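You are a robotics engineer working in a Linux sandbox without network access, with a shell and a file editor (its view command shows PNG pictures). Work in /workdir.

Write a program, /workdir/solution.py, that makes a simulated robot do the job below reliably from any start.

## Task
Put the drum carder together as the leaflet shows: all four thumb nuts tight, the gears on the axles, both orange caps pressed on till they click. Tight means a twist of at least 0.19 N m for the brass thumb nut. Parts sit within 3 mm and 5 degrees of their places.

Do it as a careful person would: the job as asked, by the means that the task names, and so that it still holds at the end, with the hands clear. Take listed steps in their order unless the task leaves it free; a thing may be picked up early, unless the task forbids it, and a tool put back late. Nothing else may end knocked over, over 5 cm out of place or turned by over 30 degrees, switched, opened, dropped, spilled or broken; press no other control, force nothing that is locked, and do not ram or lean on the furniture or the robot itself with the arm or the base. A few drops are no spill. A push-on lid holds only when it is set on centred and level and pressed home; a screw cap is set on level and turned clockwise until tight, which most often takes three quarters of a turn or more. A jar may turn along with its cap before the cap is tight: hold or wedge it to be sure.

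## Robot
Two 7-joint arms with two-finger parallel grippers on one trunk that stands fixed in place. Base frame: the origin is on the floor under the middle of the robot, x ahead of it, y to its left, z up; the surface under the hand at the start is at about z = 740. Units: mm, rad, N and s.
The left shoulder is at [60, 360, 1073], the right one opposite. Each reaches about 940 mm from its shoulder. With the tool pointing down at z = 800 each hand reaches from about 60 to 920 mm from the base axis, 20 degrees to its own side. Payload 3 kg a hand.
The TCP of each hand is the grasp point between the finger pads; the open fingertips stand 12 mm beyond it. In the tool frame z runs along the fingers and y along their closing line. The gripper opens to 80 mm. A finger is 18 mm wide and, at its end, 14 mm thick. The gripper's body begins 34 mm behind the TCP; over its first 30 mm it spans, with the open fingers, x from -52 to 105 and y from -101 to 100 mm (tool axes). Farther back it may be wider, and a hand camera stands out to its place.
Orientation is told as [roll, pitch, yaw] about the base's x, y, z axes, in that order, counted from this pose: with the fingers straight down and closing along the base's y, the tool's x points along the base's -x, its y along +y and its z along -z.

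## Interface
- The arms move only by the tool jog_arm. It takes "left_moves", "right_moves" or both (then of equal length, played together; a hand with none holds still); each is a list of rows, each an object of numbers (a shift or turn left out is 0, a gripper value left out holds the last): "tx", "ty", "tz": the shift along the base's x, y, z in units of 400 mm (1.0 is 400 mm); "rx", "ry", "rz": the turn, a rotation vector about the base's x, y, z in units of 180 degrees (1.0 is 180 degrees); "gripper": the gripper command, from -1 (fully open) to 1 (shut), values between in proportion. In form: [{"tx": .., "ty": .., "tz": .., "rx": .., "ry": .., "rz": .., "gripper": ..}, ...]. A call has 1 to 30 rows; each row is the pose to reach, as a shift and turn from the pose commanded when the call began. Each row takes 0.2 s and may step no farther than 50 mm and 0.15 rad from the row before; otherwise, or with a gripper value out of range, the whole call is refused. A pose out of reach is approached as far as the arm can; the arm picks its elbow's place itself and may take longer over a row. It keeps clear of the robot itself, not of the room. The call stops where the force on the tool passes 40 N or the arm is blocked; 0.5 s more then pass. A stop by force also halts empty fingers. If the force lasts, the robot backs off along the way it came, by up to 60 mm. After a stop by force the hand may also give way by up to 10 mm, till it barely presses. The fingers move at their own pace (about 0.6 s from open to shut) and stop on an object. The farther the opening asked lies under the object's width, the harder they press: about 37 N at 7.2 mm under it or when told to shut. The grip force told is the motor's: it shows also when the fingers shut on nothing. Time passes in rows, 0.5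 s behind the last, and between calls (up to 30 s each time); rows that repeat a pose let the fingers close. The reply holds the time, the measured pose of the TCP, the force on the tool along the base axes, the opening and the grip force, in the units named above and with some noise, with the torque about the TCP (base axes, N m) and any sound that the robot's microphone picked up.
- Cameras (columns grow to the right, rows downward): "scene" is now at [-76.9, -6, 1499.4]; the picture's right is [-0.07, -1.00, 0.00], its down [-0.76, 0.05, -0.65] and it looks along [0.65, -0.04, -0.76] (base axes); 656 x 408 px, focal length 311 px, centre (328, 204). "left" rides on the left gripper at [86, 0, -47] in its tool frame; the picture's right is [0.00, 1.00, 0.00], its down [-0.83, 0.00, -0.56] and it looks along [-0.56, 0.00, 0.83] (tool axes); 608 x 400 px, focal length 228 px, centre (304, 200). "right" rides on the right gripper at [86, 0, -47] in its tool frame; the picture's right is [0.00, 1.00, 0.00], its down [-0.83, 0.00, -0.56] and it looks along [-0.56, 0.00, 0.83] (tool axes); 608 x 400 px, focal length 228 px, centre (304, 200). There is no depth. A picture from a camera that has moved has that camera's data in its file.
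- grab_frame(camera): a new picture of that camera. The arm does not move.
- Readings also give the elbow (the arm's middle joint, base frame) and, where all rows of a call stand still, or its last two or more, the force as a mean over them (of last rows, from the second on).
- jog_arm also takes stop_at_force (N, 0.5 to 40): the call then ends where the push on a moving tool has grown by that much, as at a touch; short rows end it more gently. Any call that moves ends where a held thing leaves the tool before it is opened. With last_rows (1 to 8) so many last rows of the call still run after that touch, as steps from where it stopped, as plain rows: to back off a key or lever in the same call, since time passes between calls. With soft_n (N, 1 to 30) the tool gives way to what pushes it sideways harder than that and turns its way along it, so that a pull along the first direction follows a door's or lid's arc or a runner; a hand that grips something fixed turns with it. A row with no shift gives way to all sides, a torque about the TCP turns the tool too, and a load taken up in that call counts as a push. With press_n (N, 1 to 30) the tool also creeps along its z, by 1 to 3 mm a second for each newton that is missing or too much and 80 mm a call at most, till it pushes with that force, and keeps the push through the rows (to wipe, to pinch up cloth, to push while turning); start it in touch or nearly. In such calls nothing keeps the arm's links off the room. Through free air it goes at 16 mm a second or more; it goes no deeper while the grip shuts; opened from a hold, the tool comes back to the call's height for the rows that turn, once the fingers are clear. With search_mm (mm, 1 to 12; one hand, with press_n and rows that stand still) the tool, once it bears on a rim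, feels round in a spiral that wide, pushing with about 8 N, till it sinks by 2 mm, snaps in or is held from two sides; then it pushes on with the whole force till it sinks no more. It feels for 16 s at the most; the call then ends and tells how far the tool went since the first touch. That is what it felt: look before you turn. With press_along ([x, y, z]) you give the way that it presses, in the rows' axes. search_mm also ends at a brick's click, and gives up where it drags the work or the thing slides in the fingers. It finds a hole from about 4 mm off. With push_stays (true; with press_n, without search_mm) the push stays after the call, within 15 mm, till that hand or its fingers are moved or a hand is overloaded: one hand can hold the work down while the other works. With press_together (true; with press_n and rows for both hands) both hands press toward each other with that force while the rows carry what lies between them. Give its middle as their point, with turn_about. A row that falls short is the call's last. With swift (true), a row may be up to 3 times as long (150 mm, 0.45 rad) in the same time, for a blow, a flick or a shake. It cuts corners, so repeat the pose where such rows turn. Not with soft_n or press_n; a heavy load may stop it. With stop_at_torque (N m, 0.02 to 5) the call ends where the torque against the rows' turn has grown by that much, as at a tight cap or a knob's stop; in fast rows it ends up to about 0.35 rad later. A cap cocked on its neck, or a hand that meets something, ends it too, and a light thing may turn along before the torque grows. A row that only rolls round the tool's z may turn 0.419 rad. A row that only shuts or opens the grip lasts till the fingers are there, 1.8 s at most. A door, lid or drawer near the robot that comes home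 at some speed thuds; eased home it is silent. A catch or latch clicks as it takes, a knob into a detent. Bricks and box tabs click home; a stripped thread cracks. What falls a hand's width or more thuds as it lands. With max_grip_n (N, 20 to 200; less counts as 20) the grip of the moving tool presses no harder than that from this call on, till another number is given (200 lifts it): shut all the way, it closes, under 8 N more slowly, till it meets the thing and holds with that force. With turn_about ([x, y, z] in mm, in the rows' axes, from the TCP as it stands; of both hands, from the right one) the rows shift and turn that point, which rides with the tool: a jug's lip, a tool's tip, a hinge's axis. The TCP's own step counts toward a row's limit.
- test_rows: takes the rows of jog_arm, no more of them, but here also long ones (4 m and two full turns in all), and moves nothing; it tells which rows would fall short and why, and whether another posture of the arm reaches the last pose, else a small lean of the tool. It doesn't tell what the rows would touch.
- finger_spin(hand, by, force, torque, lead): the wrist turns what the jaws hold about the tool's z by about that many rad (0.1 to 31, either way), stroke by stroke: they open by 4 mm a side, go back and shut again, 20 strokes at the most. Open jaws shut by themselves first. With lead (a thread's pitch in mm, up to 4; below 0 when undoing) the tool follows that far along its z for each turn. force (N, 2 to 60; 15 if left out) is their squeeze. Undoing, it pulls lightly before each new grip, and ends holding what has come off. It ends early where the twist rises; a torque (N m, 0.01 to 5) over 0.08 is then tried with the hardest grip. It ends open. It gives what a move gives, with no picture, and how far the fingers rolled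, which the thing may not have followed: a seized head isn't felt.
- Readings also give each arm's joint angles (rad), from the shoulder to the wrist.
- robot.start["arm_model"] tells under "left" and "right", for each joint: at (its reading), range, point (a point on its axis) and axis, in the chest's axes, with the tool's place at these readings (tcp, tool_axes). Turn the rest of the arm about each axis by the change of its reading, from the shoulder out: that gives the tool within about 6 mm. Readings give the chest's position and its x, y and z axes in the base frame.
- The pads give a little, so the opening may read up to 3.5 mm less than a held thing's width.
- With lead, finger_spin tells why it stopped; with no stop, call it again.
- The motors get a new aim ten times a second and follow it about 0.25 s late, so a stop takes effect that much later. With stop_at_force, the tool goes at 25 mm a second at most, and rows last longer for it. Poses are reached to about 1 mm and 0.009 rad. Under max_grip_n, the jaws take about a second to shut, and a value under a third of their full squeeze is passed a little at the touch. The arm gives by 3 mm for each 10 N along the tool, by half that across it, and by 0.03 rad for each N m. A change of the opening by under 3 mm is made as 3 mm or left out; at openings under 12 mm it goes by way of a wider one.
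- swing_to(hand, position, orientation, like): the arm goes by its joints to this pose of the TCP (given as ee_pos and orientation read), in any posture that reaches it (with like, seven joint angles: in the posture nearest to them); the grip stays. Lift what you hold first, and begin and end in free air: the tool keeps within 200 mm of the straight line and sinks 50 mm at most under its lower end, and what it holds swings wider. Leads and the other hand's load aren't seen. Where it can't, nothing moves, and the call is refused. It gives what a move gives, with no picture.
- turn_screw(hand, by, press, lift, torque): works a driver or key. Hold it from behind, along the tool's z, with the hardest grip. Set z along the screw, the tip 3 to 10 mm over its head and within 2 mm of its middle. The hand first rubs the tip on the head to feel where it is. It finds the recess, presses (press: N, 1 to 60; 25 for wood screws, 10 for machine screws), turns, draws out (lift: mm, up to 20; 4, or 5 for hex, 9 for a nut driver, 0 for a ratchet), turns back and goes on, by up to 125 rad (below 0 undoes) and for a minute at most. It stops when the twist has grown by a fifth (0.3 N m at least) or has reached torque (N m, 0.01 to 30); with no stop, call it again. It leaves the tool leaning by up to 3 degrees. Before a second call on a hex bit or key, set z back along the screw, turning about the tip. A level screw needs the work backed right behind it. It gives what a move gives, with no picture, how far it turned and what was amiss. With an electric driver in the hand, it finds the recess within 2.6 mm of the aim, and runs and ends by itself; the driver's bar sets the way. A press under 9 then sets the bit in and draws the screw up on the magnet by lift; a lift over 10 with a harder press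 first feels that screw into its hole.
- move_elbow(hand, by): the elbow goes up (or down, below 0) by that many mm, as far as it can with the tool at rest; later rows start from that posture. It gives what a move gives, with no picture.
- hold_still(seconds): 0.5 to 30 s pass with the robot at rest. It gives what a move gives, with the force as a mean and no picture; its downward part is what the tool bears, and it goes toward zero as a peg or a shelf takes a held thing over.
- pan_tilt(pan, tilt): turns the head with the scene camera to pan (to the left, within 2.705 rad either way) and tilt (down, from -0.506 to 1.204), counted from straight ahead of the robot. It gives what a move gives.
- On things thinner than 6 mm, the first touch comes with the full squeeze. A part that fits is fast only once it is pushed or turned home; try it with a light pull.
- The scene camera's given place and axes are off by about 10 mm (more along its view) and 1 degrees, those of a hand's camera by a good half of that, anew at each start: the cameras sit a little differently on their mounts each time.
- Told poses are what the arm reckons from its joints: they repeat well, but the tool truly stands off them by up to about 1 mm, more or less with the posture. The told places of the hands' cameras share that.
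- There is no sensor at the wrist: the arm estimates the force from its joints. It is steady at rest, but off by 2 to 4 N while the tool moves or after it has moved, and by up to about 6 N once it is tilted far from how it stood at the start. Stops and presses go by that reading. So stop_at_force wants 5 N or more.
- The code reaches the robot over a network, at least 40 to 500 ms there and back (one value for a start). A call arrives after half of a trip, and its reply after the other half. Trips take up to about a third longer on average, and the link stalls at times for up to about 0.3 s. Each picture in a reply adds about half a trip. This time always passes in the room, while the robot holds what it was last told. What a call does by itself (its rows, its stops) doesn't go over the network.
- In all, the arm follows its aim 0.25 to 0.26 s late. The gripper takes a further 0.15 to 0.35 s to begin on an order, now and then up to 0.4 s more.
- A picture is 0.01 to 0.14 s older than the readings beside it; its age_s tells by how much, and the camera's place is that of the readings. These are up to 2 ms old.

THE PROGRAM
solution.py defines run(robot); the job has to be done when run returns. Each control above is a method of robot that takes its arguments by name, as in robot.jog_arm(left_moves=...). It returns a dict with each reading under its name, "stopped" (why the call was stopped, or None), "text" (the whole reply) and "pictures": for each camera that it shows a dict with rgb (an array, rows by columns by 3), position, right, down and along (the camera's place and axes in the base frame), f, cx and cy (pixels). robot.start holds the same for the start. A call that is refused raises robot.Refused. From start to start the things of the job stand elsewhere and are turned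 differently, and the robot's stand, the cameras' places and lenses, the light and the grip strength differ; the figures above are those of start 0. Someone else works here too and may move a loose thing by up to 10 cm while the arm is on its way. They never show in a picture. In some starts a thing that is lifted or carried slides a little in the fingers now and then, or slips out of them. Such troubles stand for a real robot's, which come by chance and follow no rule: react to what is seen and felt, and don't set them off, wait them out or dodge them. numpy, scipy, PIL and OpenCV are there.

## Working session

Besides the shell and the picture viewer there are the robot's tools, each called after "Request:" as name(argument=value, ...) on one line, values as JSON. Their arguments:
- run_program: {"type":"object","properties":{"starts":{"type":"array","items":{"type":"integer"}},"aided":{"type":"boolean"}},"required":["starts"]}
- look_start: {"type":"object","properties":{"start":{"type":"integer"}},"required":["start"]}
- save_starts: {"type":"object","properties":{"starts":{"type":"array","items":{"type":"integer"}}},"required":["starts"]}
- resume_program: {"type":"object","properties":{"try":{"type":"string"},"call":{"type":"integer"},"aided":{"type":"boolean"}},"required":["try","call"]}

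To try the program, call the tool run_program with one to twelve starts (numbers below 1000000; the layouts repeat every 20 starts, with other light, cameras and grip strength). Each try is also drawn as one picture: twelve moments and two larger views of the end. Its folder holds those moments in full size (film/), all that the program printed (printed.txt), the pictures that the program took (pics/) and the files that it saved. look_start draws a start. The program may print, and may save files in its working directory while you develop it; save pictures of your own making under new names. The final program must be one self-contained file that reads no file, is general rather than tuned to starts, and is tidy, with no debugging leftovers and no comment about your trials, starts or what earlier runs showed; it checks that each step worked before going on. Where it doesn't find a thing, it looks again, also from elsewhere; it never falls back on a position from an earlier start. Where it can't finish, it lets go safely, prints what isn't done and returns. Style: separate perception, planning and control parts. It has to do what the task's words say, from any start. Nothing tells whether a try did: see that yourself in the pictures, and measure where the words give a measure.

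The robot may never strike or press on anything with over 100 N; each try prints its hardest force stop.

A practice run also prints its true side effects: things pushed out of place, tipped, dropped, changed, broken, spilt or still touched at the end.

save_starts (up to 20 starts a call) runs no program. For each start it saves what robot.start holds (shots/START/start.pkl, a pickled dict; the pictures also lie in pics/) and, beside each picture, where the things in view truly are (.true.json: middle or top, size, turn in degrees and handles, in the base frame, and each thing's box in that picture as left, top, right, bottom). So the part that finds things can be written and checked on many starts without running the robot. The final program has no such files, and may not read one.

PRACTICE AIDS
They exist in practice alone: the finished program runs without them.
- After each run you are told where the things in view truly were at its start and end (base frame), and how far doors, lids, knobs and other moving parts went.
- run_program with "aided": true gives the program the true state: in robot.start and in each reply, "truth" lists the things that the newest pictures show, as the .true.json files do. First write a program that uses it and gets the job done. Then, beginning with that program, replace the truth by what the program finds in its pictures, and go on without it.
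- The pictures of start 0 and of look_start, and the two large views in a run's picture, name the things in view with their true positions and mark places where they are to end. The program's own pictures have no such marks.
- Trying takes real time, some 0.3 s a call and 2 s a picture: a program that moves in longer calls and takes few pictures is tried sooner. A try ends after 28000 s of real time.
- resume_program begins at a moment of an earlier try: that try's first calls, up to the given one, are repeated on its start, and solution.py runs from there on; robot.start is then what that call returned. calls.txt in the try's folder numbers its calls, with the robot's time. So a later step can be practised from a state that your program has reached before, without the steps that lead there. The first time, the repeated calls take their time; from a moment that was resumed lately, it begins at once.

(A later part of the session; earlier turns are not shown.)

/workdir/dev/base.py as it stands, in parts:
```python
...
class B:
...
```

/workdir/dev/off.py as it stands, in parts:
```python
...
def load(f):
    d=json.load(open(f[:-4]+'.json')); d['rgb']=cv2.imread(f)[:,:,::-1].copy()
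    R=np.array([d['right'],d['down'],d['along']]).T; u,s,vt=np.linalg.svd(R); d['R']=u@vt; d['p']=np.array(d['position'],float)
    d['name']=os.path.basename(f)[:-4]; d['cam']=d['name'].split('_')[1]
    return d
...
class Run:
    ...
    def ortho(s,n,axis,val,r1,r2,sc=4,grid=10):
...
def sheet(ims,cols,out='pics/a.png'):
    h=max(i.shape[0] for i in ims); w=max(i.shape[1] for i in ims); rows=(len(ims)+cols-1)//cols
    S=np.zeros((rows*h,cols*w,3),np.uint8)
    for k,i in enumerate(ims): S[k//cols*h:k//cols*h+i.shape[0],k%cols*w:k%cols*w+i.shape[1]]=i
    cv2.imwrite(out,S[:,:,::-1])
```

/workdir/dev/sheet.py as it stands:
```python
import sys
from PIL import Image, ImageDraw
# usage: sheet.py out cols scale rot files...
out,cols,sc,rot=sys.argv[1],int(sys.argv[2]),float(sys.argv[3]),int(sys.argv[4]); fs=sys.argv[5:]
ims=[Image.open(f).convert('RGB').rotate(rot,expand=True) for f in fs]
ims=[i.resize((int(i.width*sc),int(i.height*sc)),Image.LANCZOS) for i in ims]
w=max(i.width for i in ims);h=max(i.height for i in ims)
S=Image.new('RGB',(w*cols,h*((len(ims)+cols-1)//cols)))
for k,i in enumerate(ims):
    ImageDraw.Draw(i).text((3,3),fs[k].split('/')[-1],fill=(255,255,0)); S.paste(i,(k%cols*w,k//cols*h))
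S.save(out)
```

Request:
run_program(starts=[0])

```text
start 0: the program ran to its end; ended at 61 s after 45 calls; force stops 0; side effects: none; picture: runs/006_start0/film.png
truly, at the start (base frame, mm): carder side wall middle [727.0, 132.0, 781.0], turned -18.0 degrees; green bearing rail middle [698.0, 46.0, 761.0], turned -18.0 degrees; carder side wall middle [712.0, 88.0, 781.0], turned -18.0 degrees; green bearing rail middle [686.0, 8.0, 761.0], turned -18.0 degrees; carder feed chute middle [541.0, 177.0, 769.0], turned -108.0 degrees; large carding drum middle [589.0, -349.0, 797.0], turned -108.0 degrees; small carding drum middle [405.0, -320.0, 777.0], turned -108.0 degrees; packer brush bar middle [500.0, 52.0, 759.0], turned -108.0 degrees; red drum guard middle [516.0, 104.0, 759.0], turned -108.0 degrees; large white gear middle [440.0, -131.0, 799.0], turned -108.0 degrees; black crank gear middle [395.0, -222.0, 787.0], turned -108.0 degrees; brass thumb nut middle [396.0, 17.0, 748.0], turned -128.0 degrees; brass thumb nut middle [422.0, 87.0, 748.0], turned -174.0 degrees; brass thumb nut middle [419.0, 170.0, 747.0], turned 180.0 degrees; brass thumb nut middle [494.0, -218.0, 754.0], turned -161.0 degrees; orange axle cap middle [599.0, 118.0, 755.0], turned -108.0 degrees
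truly, at the end (base frame, mm): carder side wall middle [727.0, 132.0, 781.0], turned -18.0 degrees; green bearing rail middle [698.0, 46.0, 761.0], turned -18.0 degrees; carder side wall middle [712.0, 88.0, 781.0], turned -18.0 degrees; green bearing rail middle [686.0, 8.0, 761.0], turned -18.0 degrees; carder feed chute middle [541.0, 177.0, 769.0], turned -108.0 degrees; large carding drum middle [589.0, -349.0, 797.0], turned -108.0 degrees; small carding drum middle [405.0, -320.0, 777.0], turned -108.0 degrees; packer brush bar middle [500.0, 52.0, 759.0], turned -108.0 degrees; red drum guard middle [516.0, 104.0, 759.0], turned -108.0 degrees; large white gear middle [440.0, -131.0, 799.0], turned -108.0 degrees; black crank gear middle [395.0, -222.0, 787.0], turned -108.0 degrees; brass thumb nut middle [396.0, 17.0, 748.0], turned -128.0 degrees; brass thumb nut middle [422.0, 87.0, 748.0], turned -174.0 degrees; brass thumb nut middle [419.0, 170.0, 747.0], turned 180.0 degrees; brass thumb nut middle [494.0, -218.0, 754.0], turned -161.0 degrees; orange axle cap middle [599.0, 118.0, 755.0], turned -108.0 degrees
1.5
move right [ 544. -106.  927.] -> [543.6, -105.8, 927.3] None [] 1.5
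move right [ 619. -158.  937.] -> [619.0, -158.2, 936.7] None [] 1.7
move right [ 633. -186.  951.] -> [633.4, -185.7, 951.4] None [] 2.0
move right [ 635. -108.  937.] -> [635.0, -107.8, 937.8] None [] 3.2
move right [610. -55. 925.] -> [609.7, -55.2, 925.1] None [] 1.7
move right [ 570. -190.  925.] -> [569.4, -191.2, 924.7] None [] 1.3
move right [ 450 -250 1080] -> [449.7, -249.3, 1080.7] None [] 1.4
move left [ 500  120 1020] -> [499.7, 120.2, 1020.0] None [] 2.1
move left [ 500  120 1020] -> [499.7, 120.1, 1020.2] None [] 1.0
move right [ 500.  -83. 1105.] -> [499.8, -83.1, 1104.5] None [] 2.1
move left [ 500  120 1020] -> [500.0, 119.8, 1020.1] None [] 1.7
move right [ 500.  -83. 1105.] -> [499.9, -83.0, 1104.5] None [] 0.7
move left [ 500  120 1020] -> [500.2, 120.0, 1020.2] None [] 1.8
move right [ 500.  -83. 1105.] -> [499.9, -82.1, 1104.7] None [] 1.5
move left [ 500  120 1020] -> [500.3, 119.7, 1020.1] None [] 2.1
move right [ 500.  -83. 1105.] -> [500.0, -83.0, 1104.7] None [] 0.8
move left [ 500  120 1020] -> [500.0, 120.5, 1020.4] None [] 1.9
move left [ 500  120 1020] -> [499.6, 119.7, 1019.2] None [] 1.5
0.5 20.1
move left [ 500  120 1020] -> [500.4, 120.6, 1020.0] None [] 1.3
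0 40.0
move left [ 500  120 1020] -> [499.7, 119.8, 1020.1] None [] 0.9
-0.5 60.1
time: 59.9
left_ee_pos: [499.7, 119.8, 1020.1]
left_orientation: [-0.005, 0.002, -1.569]
left_force: [0.8, 0.3, 1.1]
left_mean force: [0.71, 0.15, 1.15]
left_torque: [-0.02, 0.07, 0.0]
left_width: 60.1
left_grasp_force: 0.0
left_joint angles: [0.276, -0.077, 0.222, 2.297, 0.023, 0.925, -1.086]
left_elbow: [109.0, 326.8, 1394.0]
right_ee_pos: [500.1, -83.1, 1104.6]
right_orientation: [0.003, -0.981, 1.571]
right_force: [0.8, 0.3, -0.9]
right_mean force: [0.77, 0.33, -0.87]
right_torque: [-0.15, 0.0, 0.05]
right_width: 80.0
right_grasp_force: 0.0
right_joint angles: [1.731, -0.803, -1.251, 2.475, 0.255, 0.503, -1.365]
right_elbow: [171.1, -554.1, 1311.0]
chest position: [0.0, 0.1, 1073.1]
chest axes: [[1.0, 0.0, 0.0], [0.0, 1.0, 0.0], [0.0, 0.0, 1.0]]
head pan, tilt: [-0.068, 0.862]
{'stopped': None, 'text': 'left hand would fall short: row 2 (row 2: the arm is stretched; short by 287.0 mm and 0.0 rad; no clear posture reaches the last pose from here)', 'left hand would fall short': 'row 2 (row 2: the arm is stretched; short by 287.0 mm and 0.0 rad; no clear posture reaches the last pose from here)', 'pictures': {}}
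```

```bash
cd /workdir; P=runs/006_start0/pics; ls $P/*.png | tail -n +4 > /tmp/l; python3 dev/sheet.py pics/a.png 4 0.8 180 $(cat /tmp/l)
```

```text
(no output)
```

View /workdir/pics/a.png

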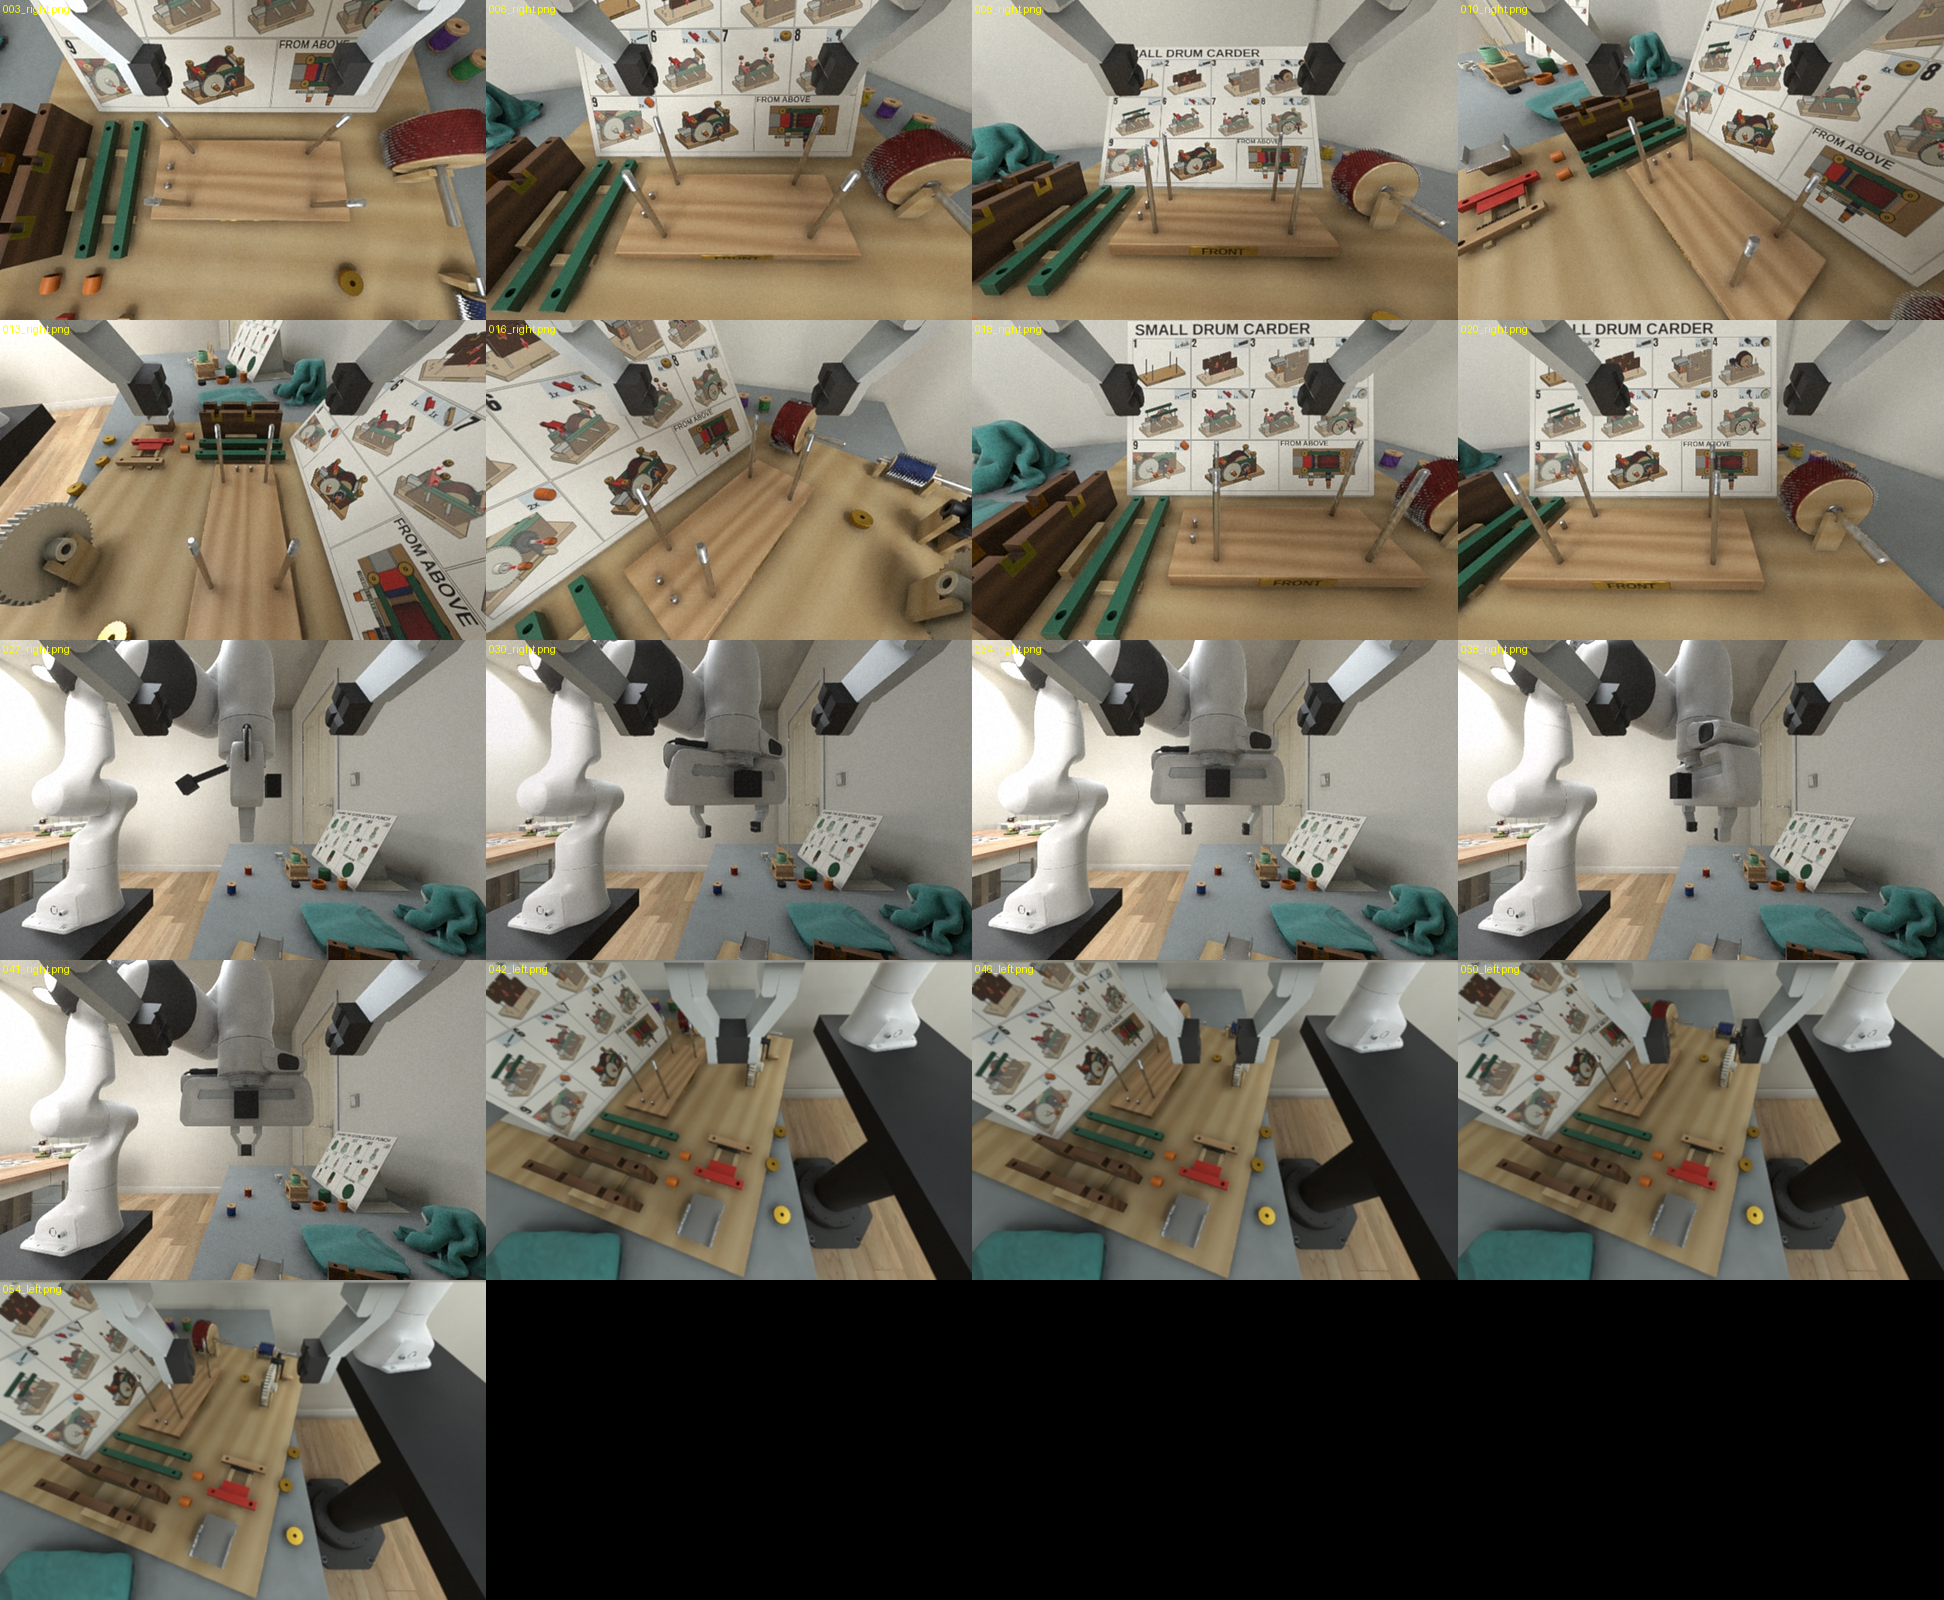

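```bash
cd /workdir; cat > /tmp/a.py <<'EOF'
import sys; sys.path.insert(0,'dev')
import off
from off import *
he=pickle.load(open('runs/005_start0/he.pkl','rb'))
r=Run('runs/006_start0',[640,-160,0],he)
sheet([r.ortho(3,'z',761,(-160,120),(-70,80),3.2),r.ortho(8,'v',-52,(-160,120),(735,885),3.2),r.ortho(18,'v',-34,(-140,-60),(750,880),5),r.ortho(20,'v',-34,(20,100),(750,880),5)],2)
off.KR=np.eye(3)
r=Run('runs/006_start0',[500,120,1020],he)
sheet([r.ortho(27,'v',0,(-130,130),(-30,230),3.2),r.ortho(34,'v',0,(-130,130),(-30,230),3.2)],2,'pics/b.png')
EOF
python3 /tmp/a.py
```

```text
(no output)
```

View /workdir/pics/a.png

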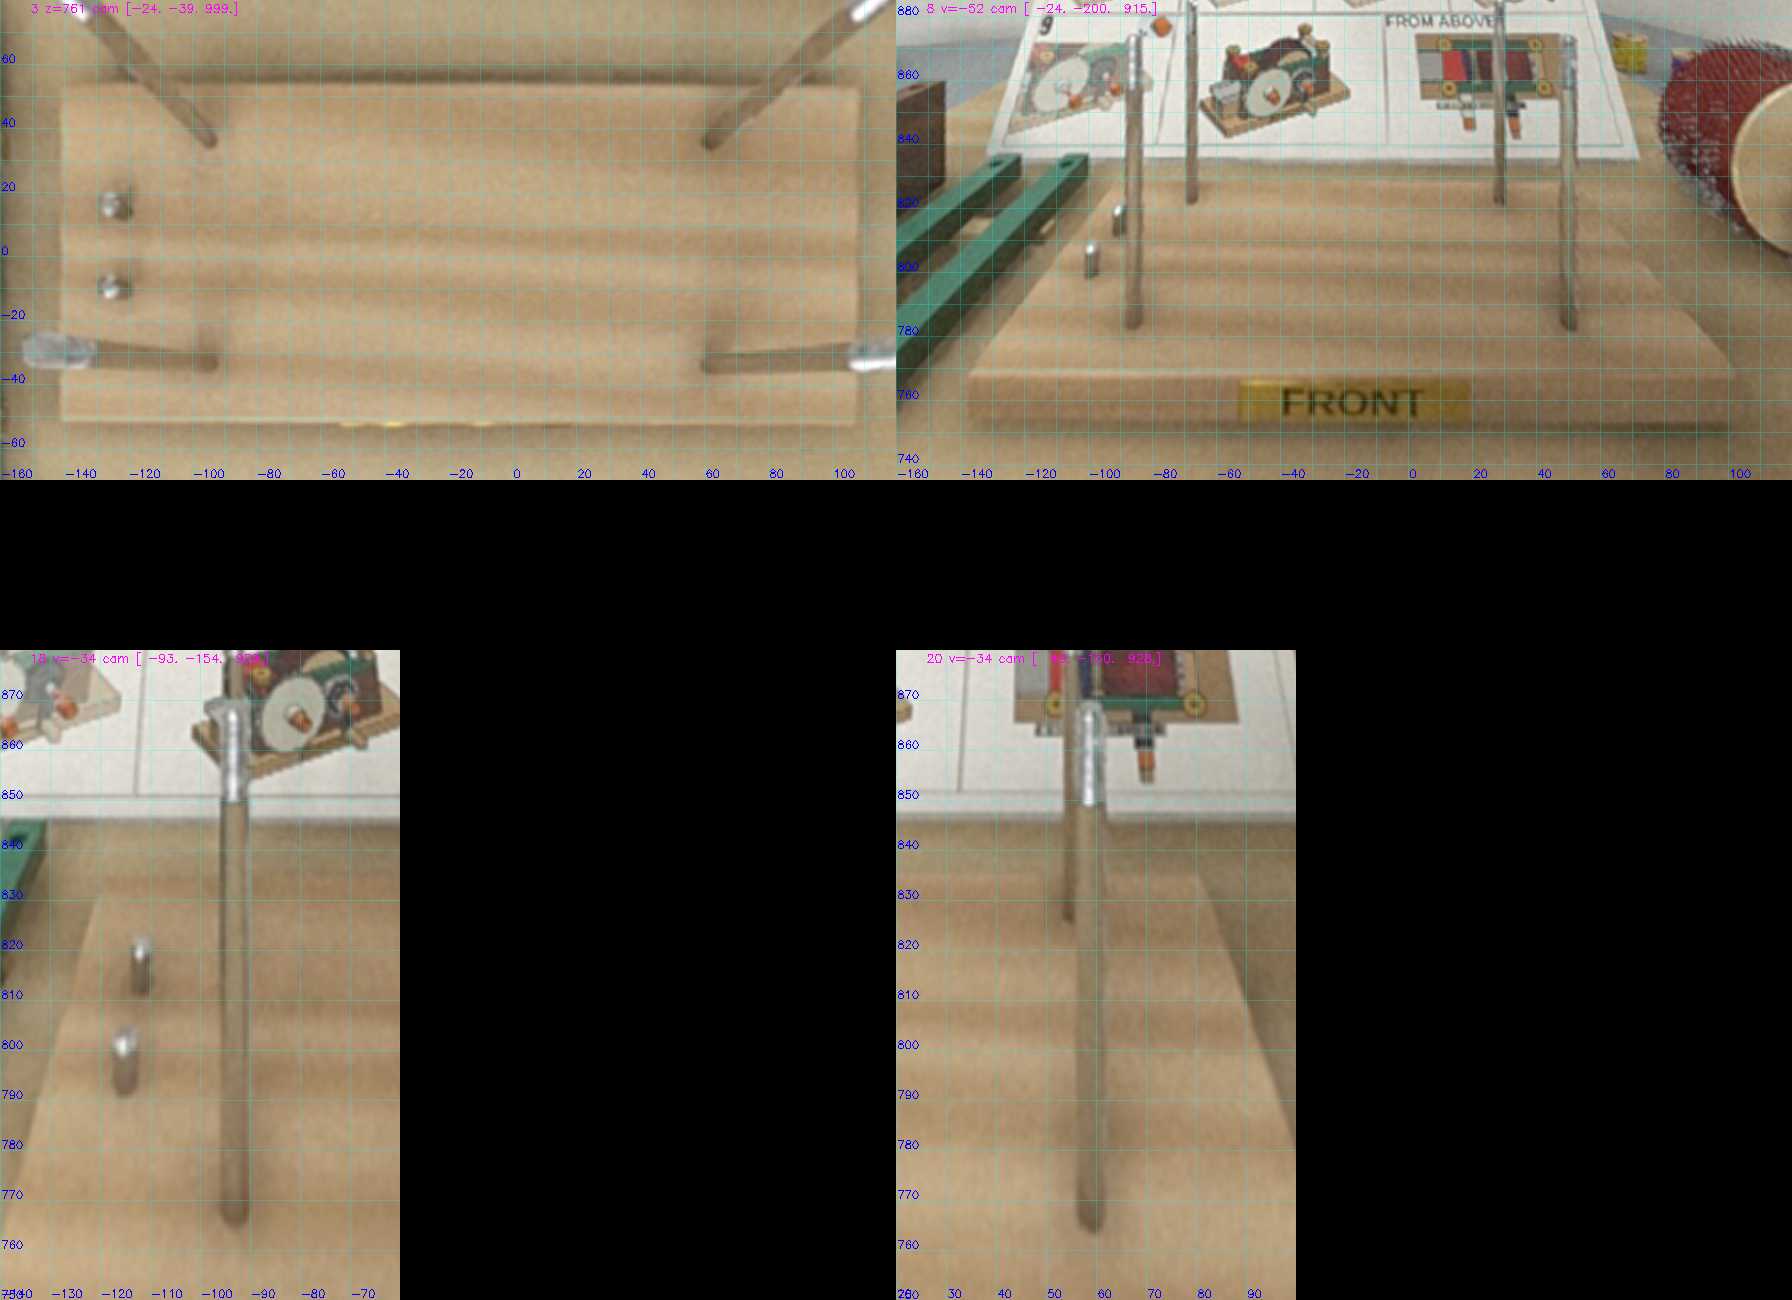

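View /workdir/pics/b.png

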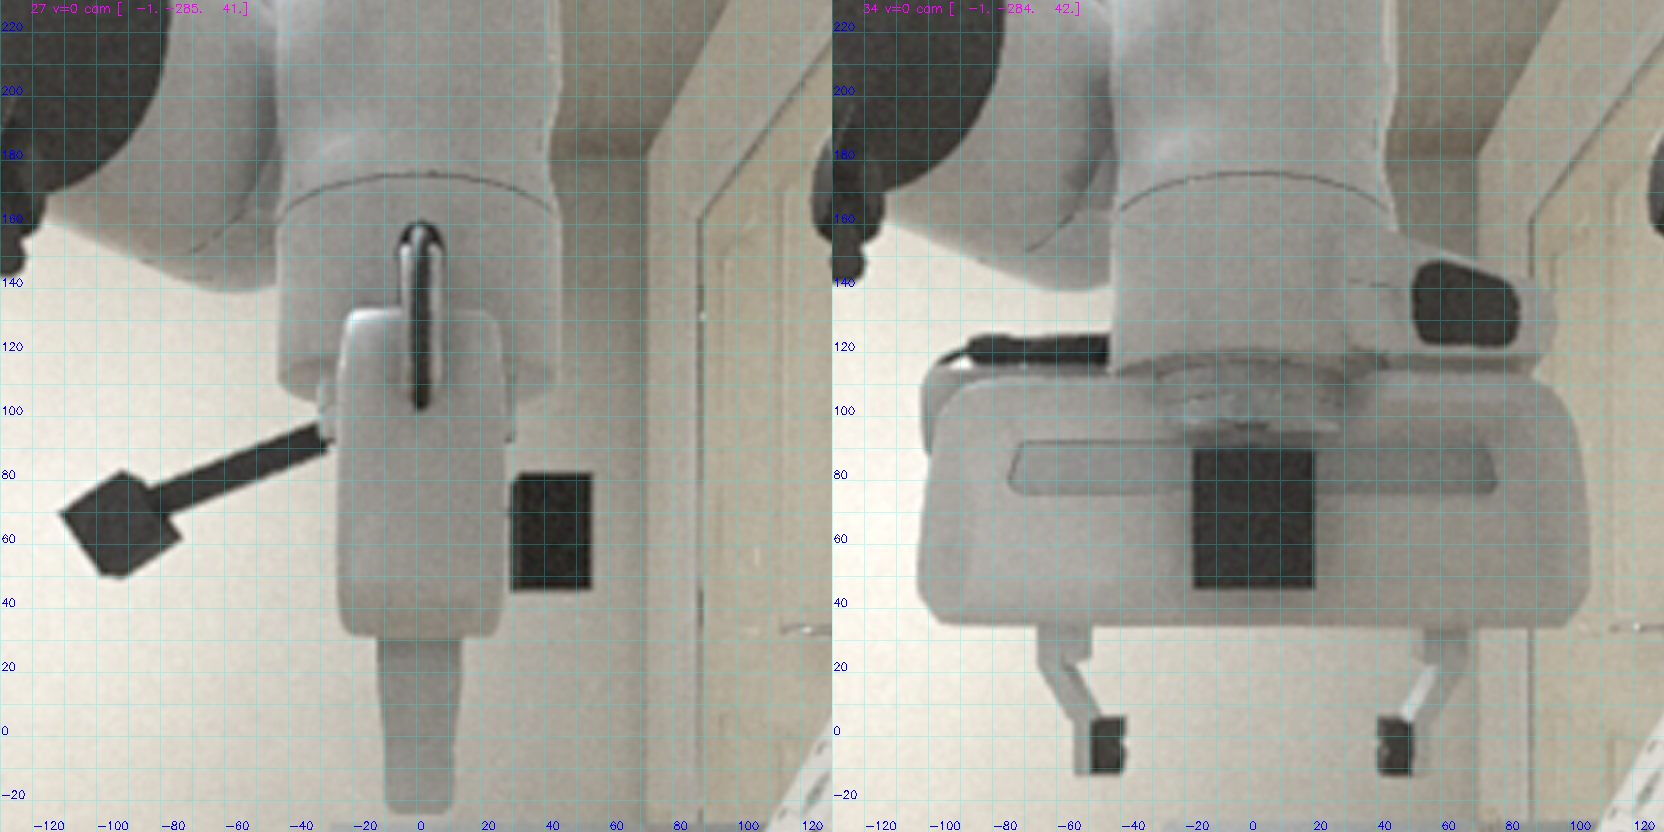

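```bash
mkdir -p /workdir/dev/src && cd /workdir && cat > dev/src/a_geometry.py <<'EOF'
import itertools
from dataclasses import dataclass, field

import cv2
import numpy as np
from scipy.optimize import least_squares
from scipy.spatial.transform import Rotation


# =====================================================================================
# Geometry: poses are 4 x 4 matrices, lengths are in mm
# =====================================================================================

EX, EY, EZ = np.eye(3)


def unit(v):
    v = np.asarray(v, float)
    return v / np.maximum(np.linalg.norm(v, axis=-1, keepdims=True), 1e-12)


def pose(position=(0, 0, 0), rotation=np.eye(3)):
    T = np.eye(4)
    T[:3, :3], T[:3, 3] = rotation, position
    return T


def shift(x=0.0, y=0.0, z=0.0):
    return pose((x, y, z))


def turn(axis, degrees):
    return pose(rotation=Rotation.from_rotvec(unit(axis) * np.radians(degrees)).as_matrix())


def inverse(T):
    return pose(-T[:3, :3].T @ T[:3, 3], T[:3, :3].T)


def apply(T, points):
    return np.asarray(points, float) @ T[:3, :3].T + T[:3, 3]


def moved(T, offset):
    """T shifted along the base axes."""
    return pose(T[:3, 3] + offset, T[:3, :3])


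def twisted(T, twist):
    """T shifted by twist[:3] and turned about its own origin by twist[3:], in base axes."""
    return pose(T[:3, 3] + twist[:3], Rotation.from_rotvec(twist[3:]).as_matrix() @ T[:3, :3])


def twist_between(A, B):
    return np.r_[B[:3, 3] - A[:3, 3], Rotation.from_matrix(B[:3, :3] @ A[:3, :3].T).as_rotvec()]


def gap(A, B):
    """Distance in mm and angle in degrees between two poses."""
    twist = twist_between(A, B)
    return np.linalg.norm(twist[:3]), np.degrees(np.linalg.norm(twist[3:]))


def angle(a, b):
    return np.degrees(np.arccos(np.clip(unit(a) @ unit(b), -1, 1)))


def heading(v):
    return np.degrees(np.arctan2(v[1], v[0]))


def wrap(degrees):
    return (degrees + 180) % 360 - 180


def nearest_rotation(M):
    u, _, vt = np.linalg.svd(M)
    return u @ vt


def aligned(T, own_axis, direction):
    """T turned about its origin by the least angle that lays own_axis along direction."""
    now = T[:3, :3] @ own_axis
    normal = np.cross(now, unit(direction))
    if np.linalg.norm(normal) < 1e-9:
        normal = np.cross(now, np.roll(np.abs(now), 1) + [0.3, 0.2, 0.1])
    return twisted(T, np.r_[0, 0, 0, unit(normal) * np.radians(angle(now, direction))])


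def spread(length, step):
    """Evenly spaced midpoints of an interval that is centred on zero."""
    count = max(1, int(round(length / step)))
    return ((np.arange(count) + 0.5) / count - 0.5) * length


class Box:
    """A block between two limits on each axis. Only outlined solids have edges to match."""

    def __init__(self, x, y, z, colour=None, outlined=True):
        limits = np.array([x, y, z], float)
        self.centre, self.half = limits.mean(1), np.abs(limits[:, 1] - limits[:, 0]) / 2
        self.colour, self.outlined = colour, outlined

    def distance(self, points):
        q = np.abs(points - self.centre) - self.half
        return np.linalg.norm(np.maximum(q, 0), axis=-1) + np.minimum(q.max(-1), 0)

    def blocks(self, points, eye):
        ray = eye - points
        ray = np.where(np.abs(ray) < 1e-9, 1e-9, ray)
        a = (self.centre - self.half - points) / ray
        b = (self.centre + self.half - points) / ray
        return np.maximum(np.minimum(a, b).max(-1), 0) < np.minimum(np.maximum(a, b).min(-1), 1)

    def surface(self, step):
        """Points on the faces, with their normals."""
        points, normals = [], []
        for k, side in itertools.product(range(3), (-1, 1)):
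            axes = [[side * h] if i == k else spread(2 * h, step) for i, h in enumerate(self.half)]
            grid = np.stack(np.meshgrid(*axes), -1).reshape(-1, 3)
            points.append(self.centre + grid)
            normals.append(np.tile(side * np.eye(3)[k], (len(grid), 1)))
        return np.vstack(points), np.vstack(normals)

    def hull(self, step):
        """Points on the faces, edges and corners."""
        axes = [np.linspace(-h, h, int(np.ceil(2 * h / step)) + 1) for h in self.half]
        grid = np.stack(np.meshgrid(*axes), -1).reshape(-1, 3)
        return self.centre + grid[(np.abs(grid) > self.half - 1e-6).any(1)]

    def edges(self, eye, step):
        """Edges that face the eye: points, tangents, outward directions, and if on the outline."""
        found = []
        for k, si, sj in itertools.product(range(3), (-1, 1), (-1, 1)):
            i, j = (k + 1) % 3, (k + 2) % 3
            ni, nj, along = si * np.eye(3)[i], sj * np.eye(3)[j], np.eye(3)[k]
            points = (self.centre + ni * self.half[i] + nj * self.half[j]
                      + spread(2 * self.half[k] - 1, step)[:, None] * along)
            found.append(facing_edge(points, along, ni, nj, 2 * self.half[j], 2 * self.half[i], eye))
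        return found


class Rod:
    """A cylinder along axis 0, 1 or 2, between two limits, through the point centre."""

    def __init__(self, axis, radius, limits, centre=(0, 0, 0), colour=None, outlined=True, ends=(-1, 1)):
        self.axis, self.a, self.b = np.roll(np.eye(3), -axis, 0)
        self.radius, self.half = radius, abs(limits[1] - limits[0]) / 2
        self.centre = np.array(centre, float)
        self.centre[axis] = np.mean(limits)
        self.colour, self.outlined, self.ends = colour, outlined, ends

    def distance(self, points):
        d = points - self.centre
        q = np.stack([np.hypot(d @ self.a, d @ self.b) - self.radius, np.abs(d @ self.axis) - self.half], -1)
        return np.linalg.norm(np.maximum(q, 0), axis=-1) + np.minimum(q.max(-1), 0)

    def blocks(self, points, eye):
        frame = np.stack([self.a, self.b, self.axis], 1)
        start, ray = (points - self.centre) @ frame, (eye - points) @ frame
        ray = np.where(np.abs(ray) < 1e-9, 1e-9, ray)
        square = (ray[..., :2] ** 2).sum(-1)
        middle = -(start[..., :2] * ray[..., :2]).sum(-1) / square
        reach = middle ** 2 - ((start[..., :2] ** 2).sum(-1) - self.radius ** 2) / square
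        root = np.sqrt(np.maximum(reach, 0))
        a, b = (-self.half - start[..., 2]) / ray[..., 2], (self.half - start[..., 2]) / ray[..., 2]
        first = np.maximum(np.maximum(middle - root, np.minimum(a, b)), 0)
        return (reach > 0) & (first < np.minimum(np.minimum(middle + root, np.maximum(a, b)), 1))

    def ring(self, radius, step):
        turns = spread(2 * np.pi, min(step / max(radius, 1e-6), 0.55))
        return np.cos(turns)[:, None] * self.a + np.sin(turns)[:, None] * self.b

    def surface(self, step):
        out = self.ring(self.radius, step)
        levels = spread(2 * self.half, step)
        points = [self.centre + out * self.radius + h * self.axis for h in levels]
        normals = [out] * len(levels)
        for side, r in itertools.product((-1, 1), spread(self.radius, step) + self.radius / 2):
            points.append(self.centre + self.ring(r, step) * r + side * self.half * self.axis)
            normals.append(np.tile(side * self.axis, (len(points[-1]), 1)))
        return np.vstack(points), np.vstack(normals)

    def hull(self, step):
        rim = self.centre + self.ring(self.radius, step) * self.radius
        return np.vstack([self.surface(step)[0], rim + self.half * self.axis, rim - self.half * self.axis])

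    def edges(self, eye, step):
        out = self.ring(self.radius, step)
        found = [facing_edge(self.centre + out * self.radius + side * self.half * self.axis,
                             np.cross(self.axis, out), out, side * self.axis,
                             2 * self.half, 2 * self.radius, eye) for side in self.ends]
        x, y = (eye - self.centre) @ self.a, (eye - self.centre) @ self.b
        if np.hypot(x, y) > 1.2 * self.radius:
            for side in (-1, 1):
                t = np.arctan2(y, x) + side * np.arccos(self.radius / np.hypot(x, y))
                normal = np.cos(t) * self.a + np.sin(t) * self.b
                points = self.centre + normal * self.radius + spread(2 * self.half, step)[:, None] * self.axis
                found.append(np.hstack([points, np.tile(np.r_[self.axis, normal, 1], (len(points), 1))]))
        return found


def facing_edge(points, tangent, n1, n2, width1, width2, eye):
    """Rows of point, tangent, outward direction and outline flag for an edge between two faces.

    A crease is left out where one of its faces is too narrow in view to tell its edges apart."""
    tangent, n1, n2 = (np.broadcast_to(v, points.shape) for v in (tangent, n1, n2))
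    sight = eye - points
    distance = np.linalg.norm(sight, axis=1)
    w1, w2 = ((n * sight).sum(1) * w / distance ** 2 for n, w in ((n1, width1), (n2, width2)))
    outline = (w1 > 0) != (w2 > 0)
    keep = outline | (np.minimum(w1, w2) > 0.013)
    return np.hstack([points, tangent, unit(n1 + n2), outline[:, None]])[keep]


class Mark:
    """An outline on a face: a hole's mouth or the border of an inlay."""

    def __init__(self, points, tangents, normal):
        self.points, self.tangents, self.normal = points, tangents, np.array(normal, float)

    @classmethod
    def circle(cls, centre, normal, radius):
        rod = Rod(int(np.argmax(np.abs(normal))), radius, (0, 0))
        out = rod.ring(radius, 2.0)
        return cls(np.array(centre, float) + out * radius, np.cross(rod.axis, out), normal)

    @classmethod
    def line(cls, corners, normal):
        points, tangents = [], []
        for a, b in zip(np.array(corners[:-1], float), np.array(corners[1:], float)):
            places = spread(np.linalg.norm(b - a) - 1, 4.0)
            points.append((a + b) / 2 + places[:, None] * unit(b - a))
            tangents.append(np.tile(unit(b - a), (len(places), 1)))
        return cls(np.vstack(points), np.vstack(tangents), normal)

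    def edges(self, eye, step):
        rows = np.hstack([self.points, self.tangents, np.tile(np.r_[self.normal, 0], (len(self.points), 1))])
        return [rows[unit(eye - self.points) @ self.normal > 0.3]]


class Shape:
    """A rigid thing made of solids, with marks on their faces and cuts where edges are missing."""

    def __init__(self, solids, marks=(), cuts=(), step=4.0):
        self.solids, self.marks, self.cuts, self.step = list(solids), list(marks), list(cuts), step
        self.points = np.vstack([s.hull(6.0) for s in self.solids])
        self.low, self.high = self.points.min(0), self.points.max(0)
        self.centre = (self.low + self.high) / 2
        self.radius = np.linalg.norm(self.points - self.centre, axis=1).max()

    def distance(self, points):
        return np.min([s.distance(points) for s in self.solids], 0)

    def blocks(self, points, eye):
        return np.any([s.blocks(points, eye) for s in self.solids], 0)

    def edges(self, eye):
        """The edge samples that the shape itself does not hide from the eye."""
        rows = np.vstack([e for s in self.solids if s.outlined for e in s.edges(eye, self.step)]
                         + [np.zeros((0, 10))])
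        for cut in self.cuts:
            rows = rows[cut.distance(rows[:, :3]) > 0]
        rows = np.vstack([rows] + [e for m in self.marks for e in m.edges(eye, self.step)])
        return rows[~self.blocks(rows[:, :3] + 0.6 * rows[:, 6:9], eye)]
EOF
cat > /tmp/leaf.py <<'EOF'
import sys; sys.path.insert(0,'dev')
from off import *
he=pickle.load(open('runs/005_start0/he.pkl','rb'))
r=Run('runs/006_start0',[640,-160,0],he)
sift=cv2.SIFT_create(contrastThreshold=0.02,enable_precise_upscale=True)
def f(n):
    k,d=sift.detectAndCompute(cv2.cvtColor(r.v(n)['rgb'],cv2.COLOR_RGB2GRAY),None); return np.array([q.pt for q in k])+.5,d
ka,da=f(18);kb,db=f(20)
mm=[m for m,n in cv2.BFMatcher().knnMatch(da,db,k=2) if m.distance<0.7*n.distance]
X=[]
for m in mm:
    p,d=r.ray(18,ka[m.queryIdx]);q,e=r.ray(20,kb[m.trainIdx])
    t=np.linalg.lstsq(np.stack([d,-e],1),q-p,rcond=None)[0]; a=p+t[0]*d;b=q+t[1]*e
    if np.linalg.norm(a-b)<1 and 50<a[1]<400: X.append(a)
X=np.array(X); A=np.c_[X[:,0],X[:,2]-747,np.ones(len(X))]
s=least_squares(lambda c:A@c-X[:,1],[0,0,100],loss='cauchy'); print(len(X),s.x,X.min(0),X.max(0))
c=s.x
for n,uv in [(8,(608-183,400-57)),(8,(608-430,400-57)),(8,(608-165,400-233)),(8,(608-440,400-233))]:
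    p,d=r.ray(n,uv); t=(c[0]*p[0]+c[1]*(p[2]-747)+c[2]-p[1])/(d[1]-c[0]*d[0]-c[1]*d[2]); print(p+t*d)
r=Run('runs/005_start0',[640,-160,0],he)
sheet([r.ortho(106,'v',-235,(-230,-70),(730,780),6),r.ortho(38,'u',134,(-260,-160),(740,830),6),r.ortho(72,'z',755,(-275,-185),(-150,-100),7),r.ortho(92,'u',-280,(-240,-160),(735,805),7),r.ortho(21,'u',195,(-70,90),(740,850),5),r.ortho(28,'u',225,(-250,-90),(740,810),5)],2)
EOF
python3 /tmp/leaf.py
```

```text
267 [-2.93176598e-03  5.76119464e-01  1.00311866e+02] [-250.74570506   55.12051549  756.91394466] [ 152.61102127  294.84372385 1008.33769312]
[-240.03328881  255.9150737  1015.86695492]
[ 188.19595802  253.80946335 1014.39131928]
[-236.927537    104.00144701  752.19851327]
[175.15514884 104.03593447 754.35538792]
```

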